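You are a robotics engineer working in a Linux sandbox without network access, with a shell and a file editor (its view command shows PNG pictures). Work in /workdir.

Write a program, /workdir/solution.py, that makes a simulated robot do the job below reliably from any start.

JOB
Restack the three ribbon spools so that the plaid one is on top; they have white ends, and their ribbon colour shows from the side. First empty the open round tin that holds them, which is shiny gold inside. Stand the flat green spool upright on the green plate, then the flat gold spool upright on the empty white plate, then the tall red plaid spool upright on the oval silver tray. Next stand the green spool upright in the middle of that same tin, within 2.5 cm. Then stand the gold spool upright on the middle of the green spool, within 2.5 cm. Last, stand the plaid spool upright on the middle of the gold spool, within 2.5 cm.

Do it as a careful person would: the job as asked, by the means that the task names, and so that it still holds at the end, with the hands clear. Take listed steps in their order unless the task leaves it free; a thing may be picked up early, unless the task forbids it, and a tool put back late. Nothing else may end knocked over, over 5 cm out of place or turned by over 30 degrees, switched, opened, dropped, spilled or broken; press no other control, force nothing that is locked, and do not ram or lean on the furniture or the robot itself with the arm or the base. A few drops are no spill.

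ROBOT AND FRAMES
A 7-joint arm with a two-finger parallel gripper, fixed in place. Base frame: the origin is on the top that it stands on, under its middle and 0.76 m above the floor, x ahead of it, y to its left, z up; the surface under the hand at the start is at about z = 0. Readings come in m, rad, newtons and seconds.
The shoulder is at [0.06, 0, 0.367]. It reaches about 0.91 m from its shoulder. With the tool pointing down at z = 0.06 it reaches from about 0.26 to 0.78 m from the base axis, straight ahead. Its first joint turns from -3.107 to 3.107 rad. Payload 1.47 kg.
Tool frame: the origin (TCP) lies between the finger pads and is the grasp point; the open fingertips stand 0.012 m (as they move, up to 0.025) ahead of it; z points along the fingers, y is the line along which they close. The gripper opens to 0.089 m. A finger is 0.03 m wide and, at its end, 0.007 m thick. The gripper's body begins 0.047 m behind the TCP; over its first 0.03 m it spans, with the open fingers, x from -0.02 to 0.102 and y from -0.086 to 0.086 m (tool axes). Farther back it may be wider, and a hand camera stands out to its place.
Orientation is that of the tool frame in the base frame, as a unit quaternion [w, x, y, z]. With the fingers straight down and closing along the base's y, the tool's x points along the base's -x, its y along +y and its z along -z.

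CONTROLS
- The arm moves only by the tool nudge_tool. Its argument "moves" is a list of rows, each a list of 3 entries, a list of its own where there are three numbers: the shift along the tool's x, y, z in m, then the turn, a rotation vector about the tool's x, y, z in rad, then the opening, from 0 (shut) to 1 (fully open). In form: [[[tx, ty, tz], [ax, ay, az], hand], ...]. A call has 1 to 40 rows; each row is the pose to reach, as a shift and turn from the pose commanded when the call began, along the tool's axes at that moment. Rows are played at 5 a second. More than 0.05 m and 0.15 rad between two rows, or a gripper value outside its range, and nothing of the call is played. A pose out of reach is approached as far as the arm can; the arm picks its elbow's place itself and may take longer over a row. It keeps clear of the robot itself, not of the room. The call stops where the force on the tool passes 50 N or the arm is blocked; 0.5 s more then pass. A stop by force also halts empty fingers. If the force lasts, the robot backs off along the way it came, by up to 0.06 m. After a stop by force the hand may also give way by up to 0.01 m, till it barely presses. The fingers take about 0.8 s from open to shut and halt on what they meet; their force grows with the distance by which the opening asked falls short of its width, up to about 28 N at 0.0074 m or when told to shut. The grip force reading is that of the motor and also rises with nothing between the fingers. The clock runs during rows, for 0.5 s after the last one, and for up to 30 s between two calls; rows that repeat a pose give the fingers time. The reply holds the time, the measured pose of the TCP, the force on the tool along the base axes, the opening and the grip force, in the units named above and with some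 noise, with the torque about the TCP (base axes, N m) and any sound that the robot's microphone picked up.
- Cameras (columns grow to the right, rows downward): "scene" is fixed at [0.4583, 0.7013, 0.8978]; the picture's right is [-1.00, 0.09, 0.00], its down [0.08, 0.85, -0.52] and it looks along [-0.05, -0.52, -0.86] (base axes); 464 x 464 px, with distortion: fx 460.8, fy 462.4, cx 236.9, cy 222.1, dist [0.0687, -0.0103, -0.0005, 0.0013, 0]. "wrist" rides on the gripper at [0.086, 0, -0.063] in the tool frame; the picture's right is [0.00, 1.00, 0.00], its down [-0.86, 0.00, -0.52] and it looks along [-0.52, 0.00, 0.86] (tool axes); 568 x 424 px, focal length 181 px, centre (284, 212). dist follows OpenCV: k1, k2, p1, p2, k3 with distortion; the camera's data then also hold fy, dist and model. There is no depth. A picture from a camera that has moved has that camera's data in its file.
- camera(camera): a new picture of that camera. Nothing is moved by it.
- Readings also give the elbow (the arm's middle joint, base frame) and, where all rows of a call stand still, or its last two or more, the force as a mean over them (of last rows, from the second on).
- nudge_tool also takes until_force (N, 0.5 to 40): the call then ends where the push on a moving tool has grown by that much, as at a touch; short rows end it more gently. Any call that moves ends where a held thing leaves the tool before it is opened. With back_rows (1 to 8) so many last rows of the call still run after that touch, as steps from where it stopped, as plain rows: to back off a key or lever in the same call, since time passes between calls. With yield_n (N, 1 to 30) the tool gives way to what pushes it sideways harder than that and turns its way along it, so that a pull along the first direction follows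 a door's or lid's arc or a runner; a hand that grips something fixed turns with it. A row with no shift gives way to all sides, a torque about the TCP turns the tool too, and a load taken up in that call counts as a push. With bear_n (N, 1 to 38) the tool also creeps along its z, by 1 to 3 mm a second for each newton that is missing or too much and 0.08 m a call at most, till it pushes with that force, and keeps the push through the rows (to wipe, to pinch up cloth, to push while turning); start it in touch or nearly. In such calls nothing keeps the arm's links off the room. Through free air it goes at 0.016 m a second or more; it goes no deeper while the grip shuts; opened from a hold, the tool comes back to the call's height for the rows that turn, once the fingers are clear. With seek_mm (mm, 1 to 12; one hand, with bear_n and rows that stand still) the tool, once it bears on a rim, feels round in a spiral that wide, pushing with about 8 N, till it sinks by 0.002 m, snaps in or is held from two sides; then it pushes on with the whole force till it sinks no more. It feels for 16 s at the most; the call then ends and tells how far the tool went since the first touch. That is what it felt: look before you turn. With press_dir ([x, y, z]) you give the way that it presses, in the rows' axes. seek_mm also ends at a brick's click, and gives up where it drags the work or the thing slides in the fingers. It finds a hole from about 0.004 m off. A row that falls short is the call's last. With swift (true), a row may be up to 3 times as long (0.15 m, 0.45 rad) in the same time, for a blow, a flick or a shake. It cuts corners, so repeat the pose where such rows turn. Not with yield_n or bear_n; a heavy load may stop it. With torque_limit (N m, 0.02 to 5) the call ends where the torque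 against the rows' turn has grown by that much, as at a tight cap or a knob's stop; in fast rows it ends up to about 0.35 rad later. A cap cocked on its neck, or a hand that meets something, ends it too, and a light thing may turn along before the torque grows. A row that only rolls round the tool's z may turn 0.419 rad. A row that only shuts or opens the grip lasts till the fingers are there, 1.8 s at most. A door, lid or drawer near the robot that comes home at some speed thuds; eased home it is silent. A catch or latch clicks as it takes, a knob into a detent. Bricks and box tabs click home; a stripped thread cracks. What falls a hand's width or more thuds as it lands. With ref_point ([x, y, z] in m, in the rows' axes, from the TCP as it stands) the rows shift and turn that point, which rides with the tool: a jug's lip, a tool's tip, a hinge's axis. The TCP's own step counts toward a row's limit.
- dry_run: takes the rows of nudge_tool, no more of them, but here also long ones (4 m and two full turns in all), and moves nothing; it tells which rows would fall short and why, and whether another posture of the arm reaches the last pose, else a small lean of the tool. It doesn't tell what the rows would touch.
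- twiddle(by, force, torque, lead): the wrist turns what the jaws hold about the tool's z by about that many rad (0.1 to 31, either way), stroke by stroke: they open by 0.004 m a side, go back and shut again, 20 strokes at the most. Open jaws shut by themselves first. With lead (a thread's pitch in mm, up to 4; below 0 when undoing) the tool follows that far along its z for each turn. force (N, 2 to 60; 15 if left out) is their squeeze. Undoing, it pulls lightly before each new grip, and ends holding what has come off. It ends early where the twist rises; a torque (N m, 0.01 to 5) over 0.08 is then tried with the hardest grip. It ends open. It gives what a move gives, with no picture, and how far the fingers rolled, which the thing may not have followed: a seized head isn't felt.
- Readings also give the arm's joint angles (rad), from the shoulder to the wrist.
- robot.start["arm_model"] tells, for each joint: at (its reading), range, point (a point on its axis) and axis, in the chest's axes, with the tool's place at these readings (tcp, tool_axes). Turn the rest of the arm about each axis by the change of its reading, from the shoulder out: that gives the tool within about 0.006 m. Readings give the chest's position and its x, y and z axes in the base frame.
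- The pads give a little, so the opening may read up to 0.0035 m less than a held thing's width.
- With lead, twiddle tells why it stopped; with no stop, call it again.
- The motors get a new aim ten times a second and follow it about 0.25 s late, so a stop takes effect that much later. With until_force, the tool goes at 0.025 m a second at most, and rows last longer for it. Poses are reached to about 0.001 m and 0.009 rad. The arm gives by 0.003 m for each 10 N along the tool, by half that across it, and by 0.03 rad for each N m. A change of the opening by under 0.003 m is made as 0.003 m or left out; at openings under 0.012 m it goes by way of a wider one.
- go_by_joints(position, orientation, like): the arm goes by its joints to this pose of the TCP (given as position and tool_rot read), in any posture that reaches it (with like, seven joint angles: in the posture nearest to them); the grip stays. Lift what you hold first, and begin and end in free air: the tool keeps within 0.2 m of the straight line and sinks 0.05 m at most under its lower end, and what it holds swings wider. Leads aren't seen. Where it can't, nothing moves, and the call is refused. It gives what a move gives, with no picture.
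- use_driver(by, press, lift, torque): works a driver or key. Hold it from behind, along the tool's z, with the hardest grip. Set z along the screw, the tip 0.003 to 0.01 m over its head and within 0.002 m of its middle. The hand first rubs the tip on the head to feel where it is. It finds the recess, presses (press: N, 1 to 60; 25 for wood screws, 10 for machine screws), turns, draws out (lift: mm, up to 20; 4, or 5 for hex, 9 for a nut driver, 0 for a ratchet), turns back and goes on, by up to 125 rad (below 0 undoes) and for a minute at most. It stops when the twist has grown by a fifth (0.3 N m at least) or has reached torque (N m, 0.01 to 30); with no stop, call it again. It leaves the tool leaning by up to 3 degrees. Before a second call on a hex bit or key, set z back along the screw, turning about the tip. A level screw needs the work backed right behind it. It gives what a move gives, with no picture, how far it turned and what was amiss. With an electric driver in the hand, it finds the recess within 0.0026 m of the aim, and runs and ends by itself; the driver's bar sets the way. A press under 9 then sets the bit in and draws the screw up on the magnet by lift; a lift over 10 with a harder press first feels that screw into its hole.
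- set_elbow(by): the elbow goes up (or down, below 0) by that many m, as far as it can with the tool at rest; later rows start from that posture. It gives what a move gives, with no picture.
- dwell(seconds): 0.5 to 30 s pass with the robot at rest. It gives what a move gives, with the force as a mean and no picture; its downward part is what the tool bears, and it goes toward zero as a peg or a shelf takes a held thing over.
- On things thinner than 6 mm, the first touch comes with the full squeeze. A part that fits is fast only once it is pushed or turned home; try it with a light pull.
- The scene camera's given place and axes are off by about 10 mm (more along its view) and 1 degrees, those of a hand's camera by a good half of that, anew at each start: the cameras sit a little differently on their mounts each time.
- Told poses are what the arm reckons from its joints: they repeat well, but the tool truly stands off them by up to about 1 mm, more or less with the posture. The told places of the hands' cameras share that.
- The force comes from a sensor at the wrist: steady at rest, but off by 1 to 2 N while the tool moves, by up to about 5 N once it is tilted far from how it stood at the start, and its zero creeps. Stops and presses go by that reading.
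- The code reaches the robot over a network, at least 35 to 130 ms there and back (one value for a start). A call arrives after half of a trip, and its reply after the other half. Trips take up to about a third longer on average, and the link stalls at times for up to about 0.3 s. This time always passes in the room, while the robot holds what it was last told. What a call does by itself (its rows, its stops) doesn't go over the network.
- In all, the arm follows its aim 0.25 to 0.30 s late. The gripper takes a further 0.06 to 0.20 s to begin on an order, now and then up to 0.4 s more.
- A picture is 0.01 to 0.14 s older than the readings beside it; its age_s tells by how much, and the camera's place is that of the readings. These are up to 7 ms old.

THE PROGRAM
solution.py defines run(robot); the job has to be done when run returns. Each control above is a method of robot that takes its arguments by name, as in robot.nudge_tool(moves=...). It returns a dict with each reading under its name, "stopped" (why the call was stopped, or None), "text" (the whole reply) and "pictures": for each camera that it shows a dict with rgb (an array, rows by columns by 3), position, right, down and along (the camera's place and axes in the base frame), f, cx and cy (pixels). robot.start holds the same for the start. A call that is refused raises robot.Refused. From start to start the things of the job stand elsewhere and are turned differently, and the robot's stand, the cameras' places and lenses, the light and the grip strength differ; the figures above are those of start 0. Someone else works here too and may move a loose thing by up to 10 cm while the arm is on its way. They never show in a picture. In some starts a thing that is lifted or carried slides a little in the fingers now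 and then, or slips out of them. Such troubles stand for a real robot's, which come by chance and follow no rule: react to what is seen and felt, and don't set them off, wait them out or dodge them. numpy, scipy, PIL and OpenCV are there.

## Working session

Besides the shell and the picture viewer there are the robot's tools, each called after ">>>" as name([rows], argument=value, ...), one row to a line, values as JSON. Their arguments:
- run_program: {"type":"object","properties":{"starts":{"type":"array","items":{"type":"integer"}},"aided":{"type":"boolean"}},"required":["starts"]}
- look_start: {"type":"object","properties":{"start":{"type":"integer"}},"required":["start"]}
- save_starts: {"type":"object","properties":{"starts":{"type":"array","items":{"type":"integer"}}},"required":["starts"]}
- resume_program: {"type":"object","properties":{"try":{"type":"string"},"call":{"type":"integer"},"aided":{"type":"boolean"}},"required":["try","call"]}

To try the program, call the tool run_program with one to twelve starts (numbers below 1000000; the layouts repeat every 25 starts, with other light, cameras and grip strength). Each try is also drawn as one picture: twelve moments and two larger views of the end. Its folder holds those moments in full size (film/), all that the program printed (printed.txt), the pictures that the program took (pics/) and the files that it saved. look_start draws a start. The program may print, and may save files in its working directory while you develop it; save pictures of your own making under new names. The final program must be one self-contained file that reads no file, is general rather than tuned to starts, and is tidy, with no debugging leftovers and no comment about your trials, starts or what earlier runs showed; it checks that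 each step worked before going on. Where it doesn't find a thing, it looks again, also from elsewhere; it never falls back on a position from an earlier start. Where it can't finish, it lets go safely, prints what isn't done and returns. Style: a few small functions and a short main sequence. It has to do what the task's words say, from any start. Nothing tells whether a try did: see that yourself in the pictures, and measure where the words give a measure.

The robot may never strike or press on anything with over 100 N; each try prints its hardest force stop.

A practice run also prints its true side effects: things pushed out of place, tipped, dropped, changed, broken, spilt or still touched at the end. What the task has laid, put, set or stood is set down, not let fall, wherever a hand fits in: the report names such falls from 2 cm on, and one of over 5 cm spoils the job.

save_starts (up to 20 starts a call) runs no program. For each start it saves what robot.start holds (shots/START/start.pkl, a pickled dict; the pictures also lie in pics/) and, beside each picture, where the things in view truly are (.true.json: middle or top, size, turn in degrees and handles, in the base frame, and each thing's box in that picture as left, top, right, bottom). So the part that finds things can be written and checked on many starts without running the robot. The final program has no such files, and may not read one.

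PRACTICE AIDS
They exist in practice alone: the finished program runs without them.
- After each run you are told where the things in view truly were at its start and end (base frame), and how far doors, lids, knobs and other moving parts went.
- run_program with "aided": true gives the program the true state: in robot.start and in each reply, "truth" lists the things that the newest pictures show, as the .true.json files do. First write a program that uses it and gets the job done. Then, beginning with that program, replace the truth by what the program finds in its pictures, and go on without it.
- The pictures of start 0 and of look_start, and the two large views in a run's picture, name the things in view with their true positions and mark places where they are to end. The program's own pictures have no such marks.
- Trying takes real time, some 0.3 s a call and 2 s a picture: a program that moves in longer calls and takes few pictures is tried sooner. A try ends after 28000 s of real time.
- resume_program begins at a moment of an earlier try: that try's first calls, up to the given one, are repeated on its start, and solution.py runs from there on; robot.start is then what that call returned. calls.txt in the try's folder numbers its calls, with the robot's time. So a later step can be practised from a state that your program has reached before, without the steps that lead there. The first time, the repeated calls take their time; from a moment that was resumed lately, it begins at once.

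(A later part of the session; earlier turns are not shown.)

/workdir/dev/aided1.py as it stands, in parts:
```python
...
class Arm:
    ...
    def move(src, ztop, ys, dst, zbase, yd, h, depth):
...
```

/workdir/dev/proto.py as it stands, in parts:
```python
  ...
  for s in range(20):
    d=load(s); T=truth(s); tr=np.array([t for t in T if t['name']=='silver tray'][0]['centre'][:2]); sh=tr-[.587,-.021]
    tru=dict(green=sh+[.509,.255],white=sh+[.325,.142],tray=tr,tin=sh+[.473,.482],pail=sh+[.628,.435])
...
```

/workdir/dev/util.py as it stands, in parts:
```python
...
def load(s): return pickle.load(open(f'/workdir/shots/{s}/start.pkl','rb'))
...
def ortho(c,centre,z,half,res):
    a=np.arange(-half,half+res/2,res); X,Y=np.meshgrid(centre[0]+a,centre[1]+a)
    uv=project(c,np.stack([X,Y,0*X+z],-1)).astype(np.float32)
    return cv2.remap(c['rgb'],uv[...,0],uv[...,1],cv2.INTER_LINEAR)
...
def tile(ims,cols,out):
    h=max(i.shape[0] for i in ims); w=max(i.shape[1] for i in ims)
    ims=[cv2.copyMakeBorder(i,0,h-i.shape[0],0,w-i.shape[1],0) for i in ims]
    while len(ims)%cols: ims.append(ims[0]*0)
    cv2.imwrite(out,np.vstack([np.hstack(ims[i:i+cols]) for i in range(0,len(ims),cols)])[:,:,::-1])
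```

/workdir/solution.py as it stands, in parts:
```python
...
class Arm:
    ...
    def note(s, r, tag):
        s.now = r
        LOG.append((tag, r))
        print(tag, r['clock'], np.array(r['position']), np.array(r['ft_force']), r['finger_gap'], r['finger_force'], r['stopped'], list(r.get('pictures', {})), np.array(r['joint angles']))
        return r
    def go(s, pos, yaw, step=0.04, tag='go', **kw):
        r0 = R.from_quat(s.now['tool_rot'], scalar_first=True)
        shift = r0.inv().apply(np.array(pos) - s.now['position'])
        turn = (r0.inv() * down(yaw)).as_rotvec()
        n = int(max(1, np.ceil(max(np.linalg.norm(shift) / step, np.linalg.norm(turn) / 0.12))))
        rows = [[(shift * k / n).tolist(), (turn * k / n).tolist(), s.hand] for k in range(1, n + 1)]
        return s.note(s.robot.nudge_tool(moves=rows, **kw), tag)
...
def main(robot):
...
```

View /workdir/dev/v.png

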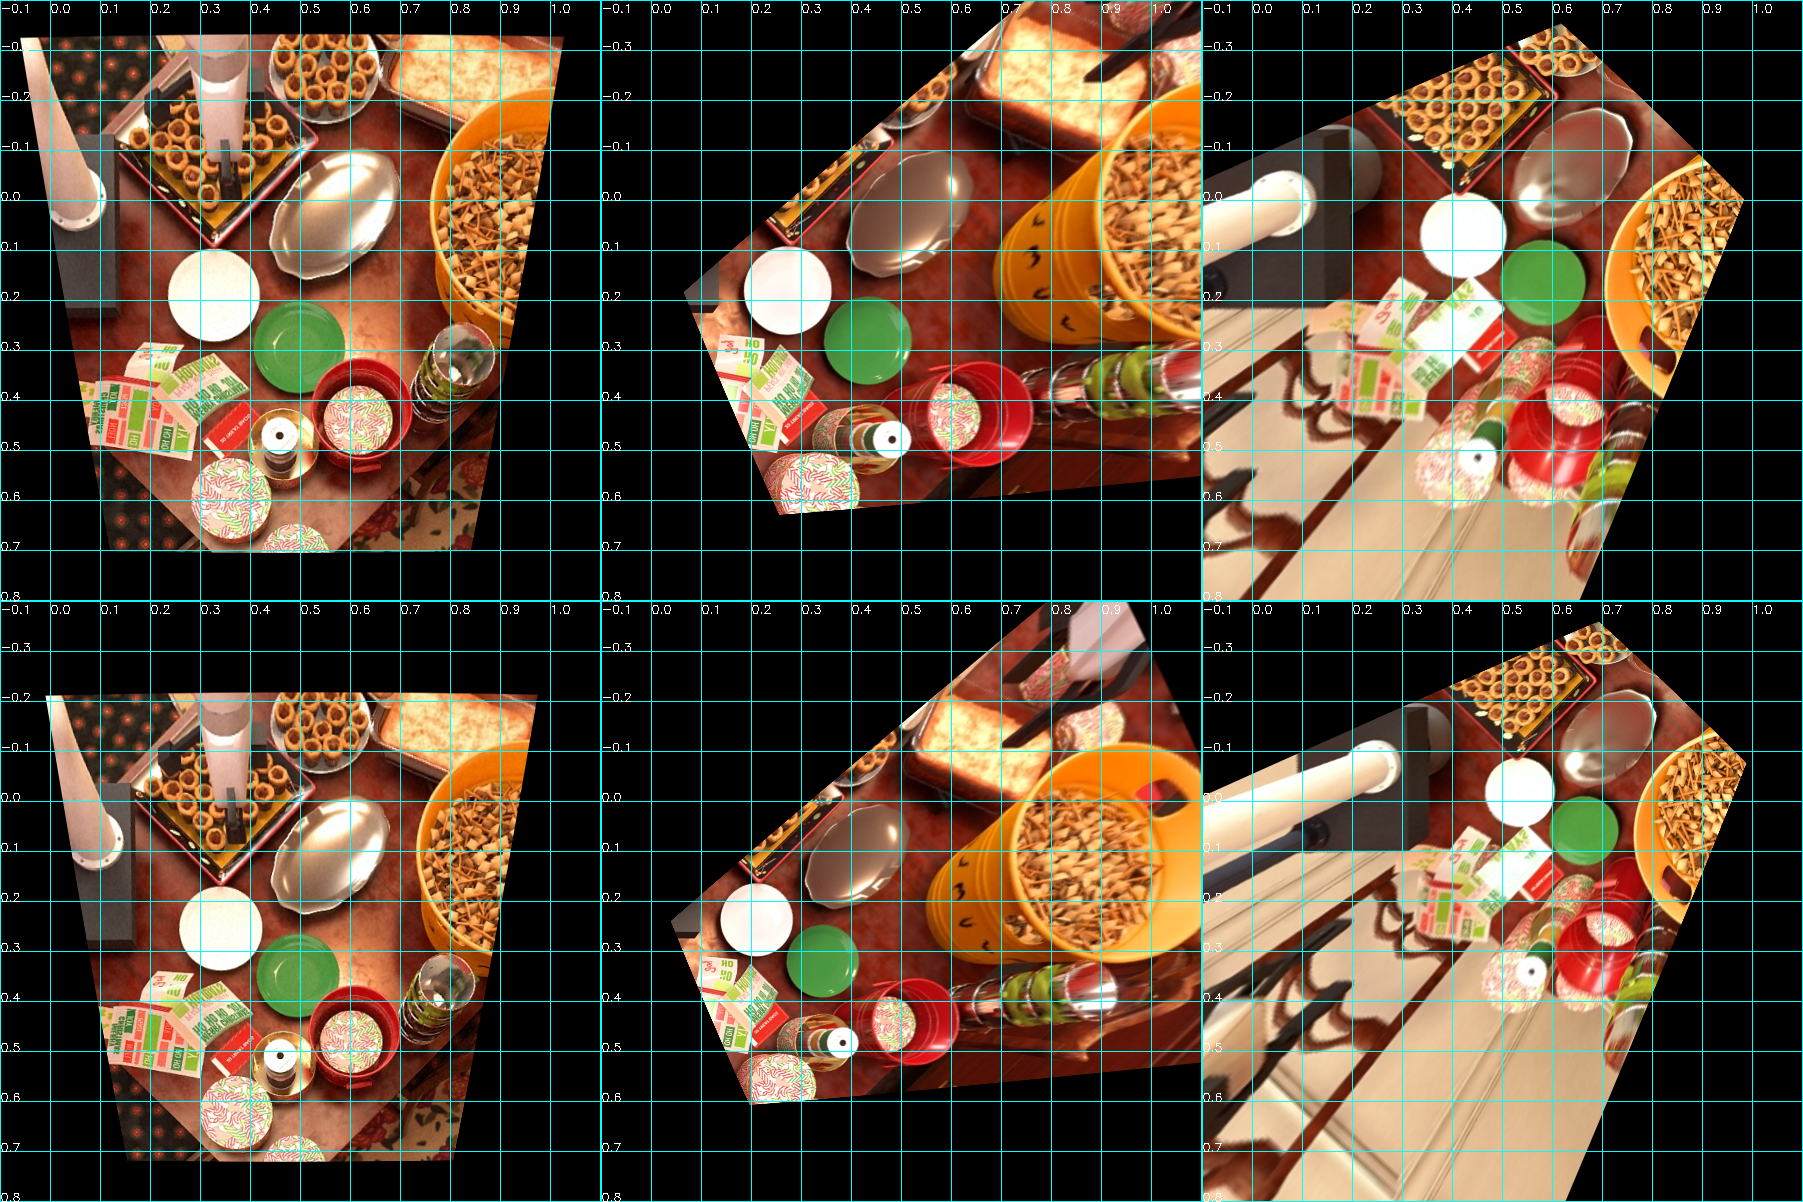

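```bash
cd /workdir; cat > dev/main.py <<'E'
"""Restack three ribbon spools in their tin so that the plaid one ends on top."""
from collections import namedtuple

import cv2
import numpy as np
from scipy.optimize import least_squares
from scipy.spatial.transform import Rotation

FULL_OPENING = 0.089
LOOK_Z = 0.21           # tool height for looking: the fingers clear the stack and the pail
CARRY_CLEARANCE = 0.15  # height of a carried spool's foot
UP = np.array([0.0, 0.0, 1.0])

# squeeze: how far under its width the jaws are asked to go (the card ends crack under a full grip)
Spool = namedtuple("Spool", "name radius height squeeze")
GREEN = Spool("green spool", 0.036, 0.026, 0.004)
GOLD = Spool("gold spool", 0.036, 0.026, 0.004)
PLAID = Spool("plaid spool", 0.038, 0.069, 0.005)

# a, b: half axes of the rim; colour: a test on the red, green and blue channels
Dish = namedtuple("Dish", "name a b rim_z floor_z colour")
GREEN_PLATE = Dish("green plate", 0.1, 0.1, 0.02, 0.006, lambda r, g, b: (g > 1.15 * r) & (g > 1.15 * b))
WHITE_PLATE = Dish("white plate", 0.1, 0.1, 0.02, 0.006, lambda r, g, b: (b > 130) & (b > 0.62 * r) & (r > 0.8 * g))
TRAY = Dish("silver tray", 0.16, 0.103, 0.033, 0.02, lambda r, g, b: (g > 0.5 * r) & (g < 1.1 * r) & (b > 0.55 * g))
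TIN = Dish("tin", 0.072, 0.072, 0.066, 0.002, lambda r, g, b: (g > 0.5 * r) & (g < 1.02 * r) & (b < 0.8 * g))
PAIL = Dish("red pail", 0.095, 0.095, 0.127, 0.0, lambda r, g, b: (g < 0.35 * r) & (r > 70))

# The hand as discs: x and y in the tool frame, radius, and height of the underside over the TCP.
HAND = np.array([[0.086, 0, 0.022, 0.04], [-0.045, 0, 0.028, 0.07], [0, 0.07, 0.018, 0.035],
                 [0, -0.07, 0.018, 0.035], [0, 0.045, 0.015, -0.018], [0, -0.045, 0.015, -0.018]])


class Trouble(Exception):
    """A step did not work."""


# ---------------------------------------------------------------- pictures

def axes(picture):
    return np.array([picture["right"], picture["down"], picture["along"]])


def remount(picture, error):
    """The picture with its camera's pose corrected by a shift and a turn in the camera's axes."""
    right, down, along = Rotation.from_rotvec(error[3:]).as_matrix().T @ axes(picture)
    position = picture["position"] + error[:3] @ axes(picture)
    return {**picture, "position": position, "right": right, "down": down, "along": along}


def sample(picture, points):
    """Colours at a grid of points in space, and which of them the picture shows."""
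    local = (points - picture["position"]) @ axes(picture).T
    depth = np.maximum(local[..., 2], 1e-3)
    x, y = local[..., 0] / depth, local[..., 1] / depth
    k1, k2, p1, p2, k3 = picture.get("dist", np.zeros(5))
    r2 = x * x + y * y
    gain = 1 + r2 * (k1 + r2 * (k2 + r2 * k3))
    u = picture["cx"] + picture["f"] * (x * gain + 2 * p1 * x * y + p2 * (r2 + 2 * x * x))
    v = picture["cy"] + picture.get("fy", picture["f"]) * (y * gain + 2 * p2 * x * y + p1 * (r2 + 2 * y * y))
    rows, columns = picture["rgb"].shape[:2]
    seen = (depth > 0.02) & (r2 < 4) & (u > 1) & (u < columns - 2) & (v > 1) & (v < rows - 2)
    if "holding" in picture:
        seen &= (y < 0.2) | ((abs(x) < 0.3) & (y < 0.85)) | ((abs(x) > 0.75) & (y < 0.5))
        if picture["holding"]:
            seen &= (y < picture["holding"]) | (abs(x) > 0.4)
    u, v = (np.where(seen, w, 0).astype(np.float32) for w in (u, v))
    return cv2.remap(picture["rgb"].astype(np.float32), u, v, cv2.INTER_LINEAR), seen


def level_grid(middle, z, reach, step):
    ticks = np.arange(-round(reach / step), round(reach / step) + 1) * step
    x, y = np.meshgrid(middle[0] + ticks, middle[1] + ticks)
    return np.dstack([x, y, np.full_like(x, z)])


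def edge_field(image, seen):
    """Edge directions as the cosine and sine of twice their angle, fading out where the edge is faint."""
    smooth = cv2.GaussianBlur(np.sqrt(image), (0, 0), 0.8)
    gx, gy = cv2.Sobel(smooth, -1, 1, 0) / 8, cv2.Sobel(smooth, -1, 0, 1) / 8
    xx, yy, xy = (cv2.GaussianBlur(m.sum(2), (0, 0), 1.0) for m in (gx * gx, gy * gy, gx * gy))
    weight = cv2.erode(seen.astype(np.uint8), np.ones((5, 5))) / (xx + yy + 0.1)
    return (xx - yy) * weight, 2 * xy * weight


def rim_kernels(dish, turn, step):
    """Weights for a dish's rim, for the two parts of its edge direction, and for its inside."""
    x, y, _ = level_grid((0, 0), 0, dish.a + 5 * step, step).transpose(2, 0, 1) + 1e-6
    u, v = x * np.cos(turn) + y * np.sin(turn), y * np.cos(turn) - x * np.sin(turn)
    size = np.hypot(u / dish.a, v / dish.b)
    outside = (size - 1) * size / np.hypot(u / dish.a ** 2, v / dish.b ** 2)
    rim, inside = np.exp(-0.5 * (outside / step) ** 2), outside < -2 * step
    rim /= rim.sum()
    angle = 2 * (np.arctan2(v / dish.b ** 2, u / dish.a ** 2) + turn)
    return rim, rim * np.cos(angle), rim * np.sin(angle), inside / inside.sum()


def correlate(image, kernel):
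    return cv2.filter2D(image.astype(np.float32), -1, kernel.astype(np.float32), borderType=cv2.BORDER_CONSTANT)


def find_dish(pictures, dish, near, reach, step=0.002):
    """Middle of the dish's floor, from its rim and colour, or None."""
    grid = level_grid(near, dish.rim_z, reach + dish.a, step)
    layers = []
    for picture in pictures:
        image, seen = sample(picture, grid)
        layers.append([seen, *edge_field(image, seen), dish.colour(*image.transpose(2, 0, 1)) & seen])
    layers = np.sum(layers, axis=0)
    seen, cosine, sine, coloured = layers / np.maximum(layers[0], 1)
    score = np.zeros(seen.shape)
    for turn in np.radians(np.arange(0, 180, 7.5)) if dish.a != dish.b else [0]:
        rim, rim_cosine, rim_sine, inside = rim_kernels(dish, turn, step)
        fit = (correlate(cosine, rim_cosine) + correlate(sine, rim_sine)) / np.maximum(correlate(seen, rim), 0.6)
        filled = correlate(coloured, inside) / np.maximum(correlate(seen, inside), 0.3)
        score = np.maximum(score, fit * np.minimum(filled / 0.3, 1))
    score[np.linalg.norm(grid[..., :2] - near[:2], axis=2) > reach] = 0
    best = np.unravel_index(score.argmax(), score.shape)
    print("   dish", dish.name, grid[best].round(3), round(score[best], 2), round(score[np.linalg.norm(grid - grid[best], axis=2) > 0.03].max(), 2))  # DEV
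    return np.append(grid[best][:2], dish.floor_z) if score[best] > 0.5 else None


def find_holes(picture, near, reach, step=0.001):
    """Dark holes in white spool ends, as points at the height of `near`, the nearest first."""
    grid = level_grid(near, near[2], reach + 0.02, step)
    image, seen = sample(picture, grid)
    light = np.where(seen, image.min(2), 0)
    smooth = cv2.GaussianBlur(light, (0, 0), 0.002 / step)
    radius = np.linalg.norm(level_grid((0, 0), 0, 0.018, step), axis=2)
    around = cv2.erode(smooth, (abs(radius - 0.017) < step).astype(np.uint8))
    count, labels = cv2.connectedComponents(((around > 95) & (smooth < 0.5 * around) & seen).astype(np.uint8))
    holes = []
    for label in range(1, count):
        core = labels == label
        close = np.linalg.norm(grid - grid[core].mean(0), axis=2) < 0.013
        level = around[core].max()
        weight = np.clip((0.7 * level - light[close]) / (0.4 * level), 0, 1)
        if 0.004 < step * np.sqrt(weight.sum() / np.pi) < 0.011:
            holes.append(weight @ grid[close] / weight.sum())
    return sorted(holes, key=lambda hole: np.linalg.norm(hole - near))


def intersect(sightings):
    """The point nearest to the sight lines of (picture, point) pairs, and by how much they miss it."""
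    origins = np.array([picture["position"] for picture, _ in sightings])
    lines = np.array([point for _, point in sightings]) - origins
    across = np.array([np.eye(3) - np.outer(line, line) / (line @ line) for line in lines])
    point = np.linalg.solve(across.sum(0), np.einsum("nij,nj->i", across, origins))
    return point, np.einsum("nij,nj->ni", across, point - origins)


def spool_by_ribbon(picture, top):
    """Which spool has its end at `top`, told from the ribbon on the side that faces the camera."""
    toward = picture["position"] - top
    angle, drop = np.meshgrid(np.arctan2(toward[1], toward[0]) + np.linspace(-0.7, 0.7, 21), np.linspace(0.011, 0.019, 5))
    image, _ = sample(picture, top + np.dstack([0.034 * np.cos(angle), 0.034 * np.sin(angle), -drop]))
    r, g, b = np.median(image, axis=(0, 1))
    print("   ribbon", r, g, b)  # DEV
    return GREEN if g > r else GOLD if g > 0.5 * r and b < 0.62 * g else PLAID


# ---------------------------------------------------------------- the arm

def pointing_down(yaw, lean=(0, 0)):
    """Fingers down with the hand camera facing along `yaw`, then leant about the tool's x and y."""
    return Rotation.from_euler("z", yaw) * Rotation.from_euler("y", np.pi) * Rotation.from_rotvec([*lean, 0])


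def heading(yaw):
    return np.array([np.cos(yaw), np.sin(yaw), 0.0])


def easy_yaw(point):
    """Camera nearly on the robot's side of the hand, with the wrist clear of its limit."""
    return np.arctan2(point[1], point[0]) - np.radians(25)


def at_height(point, z):
    return np.array([point[0], point[1], z])


class Arm:
    def __init__(self, robot):
        self.robot, self.state = robot, robot.start
        self.opening, self.held = FULL_OPENING, None
        self.mount_error = np.zeros(6)

    @property
    def position(self):
        return np.array(self.state["position"])

    @property
    def rotation(self):
        return Rotation.from_quat(self.state["tool_rot"], scalar_first=True)

    def gripping(self):
        return self.state["finger_force"] > 3 and self.state["finger_gap"] > self.opening + 0.0005

    def play(self, poses, **options):
        rows = [[list(map(float, shift)), list(map(float, turn)), self.opening / FULL_OPENING] for shift, turn in poses]
        self.state = self.robot.nudge_tool(moves=rows, **options)
        if self.held and not self.gripping():
            spool, self.held = self.held, None
            raise Trouble(f"the {spool.name} slipped out of the fingers")

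    def go(self, position, rotation=None, speed=0.2):
        """Move smoothly in a straight line through free air."""
        back = self.rotation.inv()
        shift = back.apply(position - self.position)
        turn = np.zeros(3) if rotation is None else (back * rotation).as_rotvec()
        rows = int(np.clip(np.ceil(1.5 * max(np.linalg.norm(shift) / (0.2 * speed), np.linalg.norm(turn) / 0.14)), 1, 39))
        t = np.append(np.arange(1, rows + 1) / rows, 1)
        self.play([(shift * s, turn * s) for s in t * t * (3 - 2 * t)])
        if self.state["stopped"] or np.linalg.norm(self.position - position) > 0.015:
            raise Trouble(f"the hand did not get to {position.round(3)}: {self.state['stopped']}")

    def feel(self, position, force=4):
        """Move slowly in a straight line; True if a touch ended the move."""
        shift = self.rotation.inv().apply(position - self.position)
        rows = int(np.clip(np.ceil(np.linalg.norm(shift) / 0.005), 1, 40))
        self.play([(shift * k / rows, np.zeros(3)) for k in range(1, rows + 1)], until_force=force)
        return bool(self.state["stopped"])

    def rise(self, z):
        if self.position[2] < z - 0.002:
            self.go(at_height(self.position, z), speed=0.12)

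    def fingers(self, opening):
        self.opening = min(opening, FULL_OPENING)
        self.play([(np.zeros(3), np.zeros(3))] * 2)

    def look(self):
        """A hand camera picture; "holding" is the picture height from which a held spool hides the view."""
        picture = remount(self.robot.camera(camera="wrist")["pictures"]["wrist"], self.mount_error)
        return {**picture, "holding": self.held and (-0.25 if self.held is PLAID else -0.15)}


# ---------------------------------------------------------------- finding things

def survey(arm, places):
    """Look over the area that the scene camera watches and note where everything is."""
    scene = arm.robot.start["pictures"]["scene"]
    middle = scene["position"] - scene["along"] * scene["position"][2] / scene["along"][2]
    bearing = np.arctan2(middle[1], middle[0])
    pictures = []
    for k, side in enumerate(np.radians([-25, 0, 25, 50, -50])):
        position = at_height(0.53 * heading(bearing + side), 0.34)
        rotation = pointing_down(easy_yaw(position))
        if k == 0:
            arm.rise(0.34)
            arm.state = arm.robot.go_by_joints(
                position=position.tolist(), orientation=rotation.as_quat(scalar_first=True).tolist(),
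                like=[float(bearing + side), 0.0, 0.0, 1.9, 0.0, 1.2, -2.7])
        else:
            arm.go(position, rotation)
        pictures.append(arm.look())
        if k >= 2:
            found = {dish: find_dish(pictures, dish, middle, 0.55) for dish in (GREEN_PLATE, WHITE_PLATE, TRAY, PAIL)}
            tops = find_holes(pictures[-1], at_height(middle, 0.123), 0.55, 0.0015)
            if tops and all(place is not None for place in found.values()):
                places.update(found)
                places[GREEN] = tops[0]
                return
    raise Trouble("the spools, plates and tray were not all found")


def calibrate(arm, places):
    """Measure how the hand camera sits on its mount by sighting the top spool's hole from all round."""
    top, sightings = places[GREEN], []
    for turn, lean, offset in [(0, (0, 0), (0, 0, 0.16)), (0, (0, 0.35), (0.05, 0, 0.11)), (0, (0, -0.3), (-0.02, 0, 0.09)),
                               (-1.0, (0.3, 0), (0, 0.06, 0.11)), (-2.0, (0, 0), (0, 0, 0.08)),
                               (-1.0, (-0.3, 0), (0, -0.06, 0.11)), (0, (0, 0), (0, 0, 0.08))]:
        yaw = easy_yaw(top) + turn
        arm.go(top + Rotation.from_euler("z", yaw).apply(offset), pointing_down(yaw, lean))
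        picture = arm.look()
        sightings += [(picture, hole) for hole in find_holes(picture, top, 0.13)[:1]]

    def moved(error):
        return [(new := remount(picture, error), new["position"] + (axes(picture) @ (hole - picture["position"])) @ axes(new))
                for picture, hole in sightings]

    def misfit(error):
        return np.concatenate([intersect(moved(error))[1].ravel() / 0.0004, error[:3] / 0.006, error[3:] / 0.012])

    error = least_squares(misfit, np.zeros(6), x_scale=0.01).x
    top, misses = intersect(moved(error))
    print("   calib", len(sightings), error.round(4), top.round(4), np.linalg.norm(misses, axis=1).round(4))  # DEV
    if len(sightings) < 6 or abs(misses).max() > 0.002:
        raise Trouble("the sightings of the top spool do not agree")
    arm.mount_error, places[GREEN] = error, top


def free_yaw(point, places):
    """The turn of the hand that keeps it farthest from the pail with its TCP at this point."""
    def worth(yaw):
        parts = point + pointing_down(yaw).apply(HAND[:, :3] * [1, 1, 0])
        gaps = np.linalg.norm((parts - places[PAIL])[:, :2], axis=1) - HAND[:, 2] - PAIL.a
        return min(gaps[point[2] + HAND[:, 3] < PAIL.rim_z + 0.02].min(initial=1), 0.02) - 0.01 * abs(yaw - easy_yaw(point))
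    return max(easy_yaw(point) + np.radians(np.arange(-130, 11, 5)), key=worth)


def locate(arm, places, spool):
    """Sight the spool's top from two places, ending over it."""
    near = places[spool]
    arm.rise(LOOK_Z)
    for _ in range(3):
        yaw = free_yaw(near, places)
        arm.go(at_height(near - 0.09 * heading(yaw + 0.6), LOOK_Z + 0.02), pointing_down(yaw))
        first = arm.look()
        for hole in find_holes(first, near, 0.15):
            arm.go(at_height(hole, LOOK_Z), pointing_down(yaw))
            second = arm.look()
            for other in find_holes(second, hole, 0.06):
                top, misses = intersect([(first, hole), (second, other)])
                print("   top", spool.name, top.round(4), abs(misses).max().round(4))  # DEV
                if abs(misses).max() < 0.0015 and spool_by_ribbon(first, top) is spool:
                    places[spool] = top
                    return second
    raise Trouble(f"the {spool.name} was not found")


# ---------------------------------------------------------------- the steps

def pick(arm, places, spool, base):
    locate(arm, places, spool)
    top = places[spool]
    depth = 0.015 if spool is PLAID else -0.005 if base is TIN else 0.0
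    grip = top - depth * UP
    rotation = pointing_down(free_yaw(grip, places))
    arm.fingers(FULL_OPENING)
    arm.go(at_height(top, LOOK_Z), rotation)
    arm.go(top + 0.04 * UP, rotation, speed=0.12)
    print("   last look", find_holes(arm.look(), top, 0.05))  # DEV
    if arm.feel(grip):
        raise Trouble(f"the fingers touched something beside the {spool.name}")
    arm.fingers(2 * spool.radius - spool.squeeze)
    if not arm.gripping():
        raise Trouble(f"the fingers missed the {spool.name}")
    arm.held = spool
    hang = spool.height - depth
    arm.rise(CARRY_CLEARANCE + hang)
    return hang


def find_base(arm, places, base, picture):
    if isinstance(base, Dish):
        place = find_dish([picture], base, places[base], 0.13)
    else:
        place = next(iter(find_holes(picture, places[base], 0.13)), None)
    if place is None:
        raise Trouble(f"the {base.name} was not found")
    places[base] = place
    return place


def put(arm, places, spool, base, hang):
    yaw = free_yaw(places[base] + hang * UP, places)
    z = CARRY_CLEARANCE + hang
    arm.go(at_height(places[base] + 0.03 * heading(yaw), z + 0.02), pointing_down(yaw), speed=0.15)
    target = find_base(arm, places, base, arm.look()) + hang * UP
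    rotation = pointing_down(free_yaw(target, places))
    arm.go(at_height(target, z), rotation)
    arm.go(at_height(target, max(target[2] + 0.03, 0.09 if base in (TIN, GREEN) else 0)), rotation, speed=0.1)
    arm.look()  # DEV
    touched = arm.feel(target - 0.012 * UP, force=3)
    print("   touch", touched, (arm.position - target).round(4))  # DEV
    arm.held = None
    arm.fingers(2 * spool.radius + 0.007)
    places[spool] = places[base] + spool.height * UP
    arm.feel(arm.position + 0.03 * UP, force=8)
    arm.rise(LOOK_Z)


def transfer(arm, places, spool, base):
    for _ in range(4):
        try:
            put(arm, places, spool, base, pick(arm, places, spool, base))
            picture = locate(arm, places, spool)
            if isinstance(base, Dish):
                find_base(arm, places, base, picture)
            miss = places[spool] - spool.height * UP - places[base]
            print("   miss", miss.round(4))  # DEV
            if np.linalg.norm(miss[:2]) < 0.018 and abs(miss[2]) < 0.007:
                return
        except Trouble as trouble:
            print(trouble)
            if "slipped" in str(trouble):
                places[spool] = at_height(arm.position, 0.04)
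                arm.robot.camera(camera="scene")  # DEV
            if arm.held:
                raise
            arm.fingers(FULL_OPENING)
            arm.rise(LOOK_Z)
    raise Trouble(f"the {spool.name} does not stand on the {base.name}")


def run(robot):
    arm, places = Arm(robot), {}
    steps = [(GREEN, GREEN_PLATE), (GOLD, WHITE_PLATE), (PLAID, TRAY), (GREEN, TIN), (GOLD, GREEN), (PLAID, GOLD)]
    try:
        survey(arm, places)
        calibrate(arm, places)
        places[GOLD] = places[GREEN] - GREEN.height * UP
        places[PLAID] = places[GOLD] - GOLD.height * UP
        places[TIN] = at_height(places[GREEN], TIN.floor_z)
        for spool, base in steps:
            transfer(arm, places, spool, base)
            print(f"The {spool.name} stands on the {base.name}.")
    except Trouble as trouble:
        print("Not done:", trouble)
E
cat > dev/wrap.py <<'E'


# ======== DEV WRAPPER
import pickle as _pk, sys as _sys, builtins as _bi, io as _io
_run = run
class _Spy:
    def __init__(s, robot):
        s.r, s.start, s.Refused, s.log = robot, robot.start, robot.Refused, []
        s.log.append(('start', {}, robot.start)); s.clock = 0; s.n = 0
    def __getattr__(s, name):
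        def call(**kw):
            out = getattr(s.r, name)(**kw); s.n += 1
            s.clock = out.get('clock', s.clock)
            s.log.append((name, kw, out))
            if out.get('heard') or (out.get('stopped') and 'as much as was asked' not in out['stopped']):
                print('!!', s.n, s.clock, out.get('heard'), out.get('stopped'), out.get('position'))
            return out
        return call
def run(robot):
    global print
    spy = _Spy(robot); short = []
    def print(*a):
        line = ' '.join(str(x) for x in a)
        spy.log.append(('print', {}, line))
        if not line.startswith(('   ', 'The ')): short.append(f'[{spy.n} {spy.clock}] ' + line[:150])
    try:
        _run(spy)
    finally:
        _pk.dump(spy.log, open('log.pkl', 'wb'))
        _bi.print('\n'.join(short[-14:]))
E
cat > dev/build.sh <<'E'
#!/bin/bash
# dev: with logging wrapper; clean: final file
cd /workdir
if [ "$1" = clean ]; then grep -v '# DEV$' dev/main.py > solution.py; else cat dev/main.py dev/wrap.py > solution.py; fi
python3 -m py_compile solution.py && rm -rf __pycache__
E
cat > dev/show.py <<'E'
import sys,pickle,numpy as np
def show(run,verbose=False,lo=0,hi=1e9):
    L=pickle.load(open(f'{run}/log.pkl','rb')); n=-1; last={}
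    for name,kw,r in L:
        if name!='print': n+=1
        if name in('camera','start') and 'truth' in r:
            ch=[]
            for x in r['truth']:
                if 'centre' in x and any(k in x['name'] for k in('spool','plate','silver','cookie tin','red pail')):
                    seen=last.setdefault(x['name'],[])
                    if not any(np.linalg.norm(np.array(x['centre'])-c)<0.004 for c in seen):
                        seen.append(np.array(x['centre'])); ch.append(f"{x['name'][:6]}{x['centre']}t{x.get('tilt')}")
            if ch and lo<=n<=hi: print(n,'      TRUTH',' '.join(ch))
        if not lo<=n<=hi: continue
        if name=='print': print(n,r[:170])
        elif verbose and 'position' in r: print(n,name[:5],r['clock'],r['position'],r['ft_force'],r['finger_gap'],r['finger_force'],(r['stopped'] or '')[:40],r.get('heard',''))
        elif verbose: print(n,name,kw)
if __name__=='__main__':
    a=sys.argv; show(a[1],len(a)>2 and a[2]=='v',*map(int,a[3:5]))
E
chmod +x dev/build.sh; dev/build.sh
```

```text
(no output)
```

>>> run_program(starts=[3], aided=true)

```text
start 3: the program ran to its end; ended at 15 s after 10 calls; force stops 0; side effects: none; picture: runs/005_start3/film.png
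truly, at the start (base frame, m): satin ribbon spool middle [0.537, 0.414, 0.11], turned -45.0 degrees; side plate middle [0.58, 0.184, 0.01], turned -45.0 degrees; satin ribbon spool middle [0.537, 0.414, 0.084], turned -45.0 degrees; side plate middle [0.396, 0.071, 0.01], turned -45.0 degrees; plaid ribbon spool middle [0.537, 0.414, 0.037], turned -45.0 degrees; silver tray middle [0.658, -0.092, 0.018], turned -45.0 degrees; Merry Christmas treat bag pack middle [0.373, 0.284, 0.045], its own corners [[0.269, 0.305, 0.07], [0.391, 0.185, 0.001], [0.472, 0.267, 0.001], [0.349, 0.387, 0.067]], 92% lying open; HO HO Joy treat bag pack middle [0.262, 0.267, 0.056], its own corners [[0.189, 0.349, 0.062], [0.243, 0.17, 0.017], [0.334, 0.187, 0.038], [0.281, 0.374, 0.061]], 100% lying open; patchwork treat bag pack middle [0.248, 0.354, 0.062], its own corners [[0.147, 0.267, 0.047], [0.374, 0.308, 0.06], [0.351, 0.441, 0.061], [0.123, 0.4, 0.043]], 100% lying open; large plain treat bag pack middle [0.241, 0.327, 0.06], its own corners [[0.158, 0.255, 0.041], [0.349, 0.291, 0.063], [0.329, 0.399, 0.062], [0.139, 0.364, 0.038]], 100% lying open; small plain treat bag pack middle [0.433, 0.356, 0.001], its own corners [[0.362, 0.375, 0.001], [0.457, 0.286, 0.001], [0.505, 0.337, 0.001], [0.41, 0.426, 0.001]], 100% lying open; tin lid middle [0.435, 0.524, 0.067], turned -35.0 degrees; cookie tin middle [0.544, 0.411, 0.033], turned -5.0 degrees; pail handle middle [0.683, 0.264, 0.078], turned to -0.0 degrees (shut 0.0, open 160.0); large cookie tin middle [0.435, 0.524, 0.036], turned -35.0 degrees; tin lid middle [0.699, 0.364, 0.065], turned -45.0 degrees
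truly, at the end (base frame, m): satin ribbon spool middle [0.537, 0.414, 0.11], turned -45.0 degrees; side plate middle [0.58, 0.184, 0.01], turned -45.0 degrees; satin ribbon spool middle [0.537, 0.414, 0.084], turned -45.0 degrees; side plate middle [0.396, 0.071, 0.01], turned -45.0 degrees; plaid ribbon spool middle [0.537, 0.414, 0.037], turned -45.0 degrees; silver tray middle [0.658, -0.092, 0.018], turned -45.0 degrees; cookie tin middle [0.544, 0.411, 0.033], turned -5.0 degrees; tin lid middle [0.699, 0.364, 0.065], turned -45.0 degrees; pail handle middle [0.715, 0.465, 0.078], turned to -0.0 degrees (shut 0.0, open 160.0); tin lid middle [0.435, 0.524, 0.067], turned -35.0 degrees; red pail middle [0.699, 0.364, 0.064], turned -9.0 degrees; small cookie tin middle [0.699, 0.364, 0.037], turned -45.0 degrees; large cookie tin middle [0.435, 0.524, 0.036], turned -35.0 degrees; small plain treat bag pack middle [0.433, 0.356, 0.001], its own corners [[0.362, 0.375, 0.001], [0.457, 0.286, 0.001], [0.505, 0.337, 0.001], [0.41, 0.426, 0.001]], 100% lying open; green-ribboned little pail middle [0.854, 0.322, 0.2], turned -22.0 degrees; Merry Christmas treat bag pack middle [0.373, 0.284, 0.045], its own corners [[0.269, 0.305, 0.07], [0.391, 0.185, 0.001], [0.472, 0.267, 0.001], [0.349, 0.387, 0.067]], 92% lying open
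truly, parts that move: pail handle turns from 0 (shut) to 160 (open) degrees: -0 at the start, -0 to -0 on the way, -0 at the end; pail handle turns from 0 (shut) to 160 (open) degrees: -0 at the start, -0 to -0 on the way, -0 at the end; pail handle turns from 0 (shut) to 160 (open) degrees: -0 at the start, -0 to -0 on the way, -0 at the end
[10 14.5] Not done: the hand did not get to [0.583 0.423 0.233]: None
```

```bash
cd /workdir; python3 dev/show.py runs/005_start3
```

```text
0       TRUTH satin [0.537, 0.414, 0.11]t0 side p[0.58, 0.184, 0.01]t0 satin [0.537, 0.414, 0.084]t0 side p[0.396, 0.071, 0.01]t0 plaid [0.537, 0.414, 0.037]t0 silver[0.658, -0.092, 0.018]t0 cookie[0.544, 0.411, 0.033]t0 large [0.435, 0.524, 0.036]t0
5       TRUTH red pa[0.699, 0.364, 0.064]t0
7    dish green plate [0.578 0.183 0.02 ] 0.87 0.32
7    dish white plate [0.392 0.069 0.02 ] 0.95 0.48
7    dish silver tray [ 0.66  -0.093  0.033] 0.77 0.54
7    dish red pail [0.698 0.367 0.127] 0.61 0.44
9       TRUTH small [0.699, 0.364, 0.037]t0
10 Not done: the hand did not get to [0.583 0.423 0.233]: None
```

```bash
cd /workdir; python3 - <<'E'
s=open('dev/main.py').read()
a=s.index("    for turn, lean, offset in [(0, (0, 0), (0, 0, 0.16))"); b=s.index("        picture = arm.look()\n        sightings")
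s=s[:a]+'''    for turn, lean, offset in CALIBRATION_VIEWS:
        rotation = pointing_down(easy_yaw(top) + turn, lean)
        arm.go(top - rotation.apply(offset), rotation)
'''+s[b:]
s=s.replace('''

class Trouble''','''
# Turn and lean of the hand, and where the spool's hole then lies in the tool frame.
CALIBRATION_VIEWS = [(0, (0, 0), (0, 0, 0.15)), (0, (0, -0.35), (0.03, 0, 0.11)), (-1.1, (0, 0.3), (0, 0, 0.1)),
                     (-2.2, (0, 0), (0, 0, 0.08)), (-1.1, (0, -0.3), (0.04, 0, 0.11)),
                     (-0.5, (-0.3, 0), (0.03, 0.03, 0.11)), (0, (0, 0), (0, 0, 0.08))]


class Trouble''',1)
open('dev/main.py','w').write(s)
E
dev/build.sh
```

```text
(no output)
```

>>> run_program(starts=[3], aided=true)

```text
start 3: the program ran to its end; ended at 235 s after 166 calls; force stops 0; side effects: none; picture: runs/006_start3/film.png
truly, at the start (base frame, m): satin ribbon spool middle [0.537, 0.414, 0.11], turned -45.0 degrees; side plate middle [0.58, 0.184, 0.01], turned -45.0 degrees; satin ribbon spool middle [0.537, 0.414, 0.084], turned -45.0 degrees; side plate middle [0.396, 0.071, 0.01], turned -45.0 degrees; plaid ribbon spool middle [0.537, 0.414, 0.037], turned -45.0 degrees; silver tray middle [0.658, -0.092, 0.018], turned -45.0 degrees; Merry Christmas treat bag pack middle [0.373, 0.284, 0.045], its own corners [[0.269, 0.305, 0.07], [0.391, 0.185, 0.001], [0.472, 0.267, 0.001], [0.349, 0.387, 0.067]], 92% lying open; HO HO Joy treat bag pack middle [0.262, 0.267, 0.056], its own corners [[0.189, 0.349, 0.062], [0.243, 0.17, 0.017], [0.334, 0.187, 0.038], [0.281, 0.374, 0.061]], 100% lying open; patchwork treat bag pack middle [0.248, 0.354, 0.062], its own corners [[0.147, 0.267, 0.047], [0.374, 0.308, 0.06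], [0.351, 0.441, 0.061], [0.123, 0.4, 0.043]], 100% lying open; large plain treat bag pack middle [0.241, 0.327, 0.06], its own corners [[0.158, 0.255, 0.041], [0.349, 0.291, 0.063], [0.329, 0.399, 0.062], [0.139, 0.364, 0.038]], 100% lying open; small plain treat bag pack middle [0.433, 0.356, 0.001], its own corners [[0.362, 0.375, 0.001], [0.457, 0.286, 0.001], [0.505, 0.337, 0.001], [0.41, 0.426, 0.001]], 100% lying open; tin lid middle [0.435, 0.524, 0.067], turned -35.0 degrees; cookie tin middle [0.544, 0.411, 0.033], turned -5.0 degrees; pail handle middle [0.683, 0.264, 0.078], turned to -0.0 degrees (shut 0.0, open 160.0); large cookie tin middle [0.435, 0.524, 0.036], turned -35.0 degrees; tin lid middle [0.699, 0.364, 0.065], turned -45.0 degrees
truly, at the end (base frame, m): satin ribbon spool middle [0.582, 0.183, 0.019], turned -65.0 degrees; side plate middle [0.58, 0.184, 0.01], turned -45.0 degrees; satin ribbon spool middle [0.398, 0.07, 0.019], turned -73.0 degrees; side plate middle [0.396, 0.071, 0.01], turned -45.0 degrees; plaid ribbon spool middle [0.659, -0.119, 0.054], turned -97.0 degrees; silver tray middle [0.658, -0.092, 0.018], turned -45.0 degrees; open tin top [0.544, 0.411, 0.004], turned -5.0 degrees; cookie cup middle [0.503, -0.232, 0.03], turned -163.0 degrees; cookie cup middle [0.536, -0.272, 0.031], turned -74.0 degrees; cookie cup middle [0.466, -0.194, 0.031], turned -36.0 degrees; cookie cup middle [0.665, -0.331, 0.032], turned 92.0 degrees; cookie cup middle [0.617, -0.331, 0.036], turned -169.0 degrees; cookie cup middle [0.431, -0.155, 0.028], turned 167.0 degrees; cookie cup middle [0.468, -0.265, 0.028], turned 43.0 degrees; cookie cup middle [0.5, -0.304, 0.026], turned -128.0 degrees; cookie cup middle [0.575, -0.354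, 0.034], turned -93.0 degrees
truly, parts that move: pail handle turns from 0 (shut) to 160 (open) degrees: -0 at the start, -0 to -0 on the way, -0 at the end; pail handle turns from 0 (shut) to 160 (open) degrees: -0 at the start, -0 to -0 on the way, -0 at the end; pail handle turns from 0 (shut) to 160 (open) degrees: -0 at the start, -0 to -0 on the way, -0 at the end
[166 234.8] Not done: the plaid spool does not stand on the silver tray
```

```bash
cd /workdir; python3 dev/show.py runs/006_start3
```

```text
0       TRUTH satin [0.537, 0.414, 0.11]t0 side p[0.58, 0.184, 0.01]t0 satin [0.537, 0.414, 0.084]t0 side p[0.396, 0.071, 0.01]t0 plaid [0.537, 0.414, 0.037]t0 silver[0.658, -0.092, 0.018]t0 cookie[0.544, 0.411, 0.033]t0 large [0.435, 0.524, 0.036]t0
5       TRUTH red pa[0.699, 0.364, 0.064]t0
7    dish green plate [0.578 0.183 0.02 ] 0.87 0.32
7    dish white plate [0.392 0.069 0.02 ] 0.95 0.48
7    dish silver tray [ 0.66  -0.093  0.033] 0.77 0.54
7    dish red pail [0.698 0.367 0.127] 0.61 0.44
9       TRUTH small [0.699, 0.364, 0.037]t0
21    calib 7 [-0.0001  0.004   0.0036  0.0007  0.0024  0.0055] [0.5368 0.4127 0.1241] [0.0001 0.0001 0.0002 0.0001 0.0001 0.0002 0.0001]
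26    top green spool [0.5365 0.4127 0.1243] 0.0001
26    ribbon 54.583984 71.00781 30.875
30    last look [array([0.53619542, 0.41268611, 0.12434802])]
35       TRUTH satin [0.61, 0.178, 0.182]t0
35    dish green plate [0.582 0.183 0.02 ] 0.88 0.35
38       TRUTH satin [0.583, 0.183, 0.047]t0
39    touch True [-0.      0.0002  0.001 ]
44       TRUTH satin [0.582, 0.183, 0.019]t0
46    top green spool [0.5829 0.1819 0.0328] 0.0
46    ribbon 48.398438 49.069336 21.625
46    dish green plate [0.582 0.185 0.02 ] 0.9 0.33
46    miss [ 0.0008 -0.0027  0.0008]
46 The green spool stands on the green plate.
50    top gold spool [0.5363 0.4125 0.099 ] 0.0001
50    ribbon 159.91406 101.78125 37.780273
54    last look [array([0.53566406, 0.41244032, 0.09904802])]
59       TRUTH satin [0.422, 0.061, 0.183]t0 lidles[0.276, 0.318, 0.031]t0
59    dish white plate [0.398 0.071 0.02 ] 0.93 0.19
62       TRUTH satin [0.399, 0.07, 0.048]t0
63    touch True [0.0004 0.0001 0.0006]
68       TRUTH satin [0.398, 0.07, 0.019]t0
70    top gold spool [0.3978 0.0692 0.0336] 0.0
70    ribbon 164.78906 112.80859 62.092773
70    dish white plate [0.398 0.071 0.02 ] 0.96 0.23
70    miss [-0.0003 -0.0014  0.0016]
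70 The gold spool stands on the white plate.
74    top plaid spool [0.5364 0.4126 0.0729] 0.0001
74    ribbon 138.5625 71.37109 55.496094
78    last look [array([0.53586123, 0.41191438, 0.07294822])]
83       TRUTH plaid [0.685, -0.11, 0.201]t0
83    dish silver tray [ 0.662 -0.119  0.033] 0.62 0.59
86       TRUTH plaid [0.663, -0.119, 0.081]t0
87    touch True [0.0006 0.0004 0.0031]
92       TRUTH plaid [0.663, -0.119, 0.054]t0
94    top plaid spool [ 0.6623 -0.1199  0.0907] 0.0001
94    ribbon 175.78906 84.390625 65.05078
94    dish silver tray [ 0.66  -0.095  0.033] 0.8 0.63
94    miss [ 0.0022 -0.0245  0.0017]
98    top plaid spool [ 0.6626 -0.1203  0.09  ] 0.0001
98    ribbon 189.70312 90.07617 69.4375
102    last look [array([ 0.66226064, -0.1194752 ,  0.09003831])]
107    dish silver tray [ 0.664 -0.121  0.033] 0.62 0.58
111    touch True [0.0005 0.     0.0027]
118    top plaid spool [ 0.6624 -0.121   0.0908] 0.0
118    ribbon 183.5625 88.625 70.0
118    dish silver tray [ 0.66  -0.095  0.033] 0.8 0.64
118    miss [ 0.0023 -0.0256  0.0018]
122    top plaid spool [ 0.6627 -0.1211  0.0903] 0.0
122    ribbon 177.72656 86.08203 66.453125
126    last look [array([ 0.66191861, -0.12077861,  0.09029828])]
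131    dish silver tray [ 0.664 -0.121  0.033] 0.62 0.59
135    touch True [-0.      0.      0.0012]
142    top plaid spool [ 0.6641 -0.1224  0.0904] 0.0001
142    ribbon 193.95605 93.921875 74.17578
142    dish silver tray [ 0.66  -0.095  0.033] 0.79 0.65
142    miss [ 0.004  -0.027   0.0014]
146    top plaid spool [ 0.664  -0.1222  0.0907] 0.0001
146    ribbon 186.03809 91.25 71.09375
150    last look [array([ 0.66333474, -0.12151531,  0.09071892])]
155    dish silver tray [ 0.66  -0.119  0.033] 0.62 0.58
158       TRUTH plaid [0.659, -0.119, 0.08]t1
159    touch True [-0.0001  0.0002  0.0043]
164       TRUTH plaid [0.659, -0.119, 0.054]t0
166    top plaid spool [ 0.6596 -0.1196  0.0894] 0.0001
166    ribbon 192.1875 93.274414 73.22461
166    dish silver tray [ 0.66  -0.095  0.033] 0.8 0.62
166    miss [-0.0005 -0.0242  0.0004]
166 Not done: the plaid spool does not stand on the silver tray
```

```bash
cd /workdir/dev; cat >> util.py <<'E'
def calls(run):
    import glob
    p=glob.glob(f'/workdir/runs/{run}*')[0]
    return [x for x in pickle.load(open(p+'/log.pkl','rb')) if x[0]!='print']
def pic(L,n): return list(L[n][2]['pictures'].values())[-1]
E
python3 - <<'E'
from util import *
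L=calls('006')
ims=[pic(L,n)['rgb'] for n in (83,94,35)]
ims+= [ortho(pic(L,n),(0.658,-0.092),0.033,0.2,0.001) for n in (83,94,92)]
ims+=[pic(L,n)['rgb'] for n in (44,68,72)]
tile(ims,3,'v.png')
E
cd ..; python3 dev/show.py runs/006_start3 v 27 43
```

```text
27 nudge 37.2 [0.5366, 0.4126, 0.21] [-0.1, 0.1, 0.3] 0.0888 0.1  
28 nudge 38.2 [0.5361, 0.4132, 0.2101] [0.0, 0.1, 0.0] 0.0888 0.0  
29 nudge 39.7 [0.5368, 0.4123, 0.1638] [-0.2, 0.1, 0.2] 0.0888 0.1  
30 camera {'camera': 'wrist'}
30    last look [array([0.53619542, 0.41268611, 0.12434802])]
31 nudge 42.1 [0.5363, 0.4129, 0.1238] [-0.1, 0.1, 0.2] 0.0888 0.0  
32 nudge 43.3 [0.5363, 0.4127, 0.1248] [0.0, -0.4, 0.7] 0.0708 5.9  
33 nudge 45.0 [0.5362, 0.4133, 0.1759] [-0.1, 0.2, -0.3] 0.0708 6.0  
34 nudge 48.4 [0.6089, 0.1782, 0.1965] [0.0, 0.3, 0.3] 0.0708 5.8  
35       TRUTH satin [0.61, 0.178, 0.182]t0
35 camera {'camera': 'wrist'}
35    dish green plate [0.582 0.183 0.02 ] 0.88 0.35
36 nudge 49.8 [0.5817, 0.183, 0.1762] [0.3, -0.3, -0.1] 0.0708 6.2  
37 nudge 52.5 [0.5828, 0.1828, 0.0616] [-0.1, -0.4, 0.0] 0.0708 5.8  
38       TRUTH satin [0.583, 0.183, 0.047]t0
38 camera {'camera': 'wrist'}
39 nudge 54.9 [0.5821, 0.1828, 0.033] [-0.2, 0.1, 0.1] 0.0708 6.6 stopped in row 8: the force on the tool  
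39    touch True [-0.      0.0002  0.001 ]
40 nudge 56.1 [0.5822, 0.1829, 0.033] [-0.1, 0.0, 0.4] 0.0792 0.0  
41 nudge 58.0 [0.5818, 0.1824, 0.0633] [0.1, 0.1, -0.1] 0.0792 0.0  
42 nudge 60.8 [0.5815, 0.1825, 0.2105] [-0.1, 0.0, 0.2] 0.0792 0.1  
43 nudge 62.5 [0.5015, 0.1423, 0.2294] [0.3, 0.2, 0.0] 0.0792 0.0  
```

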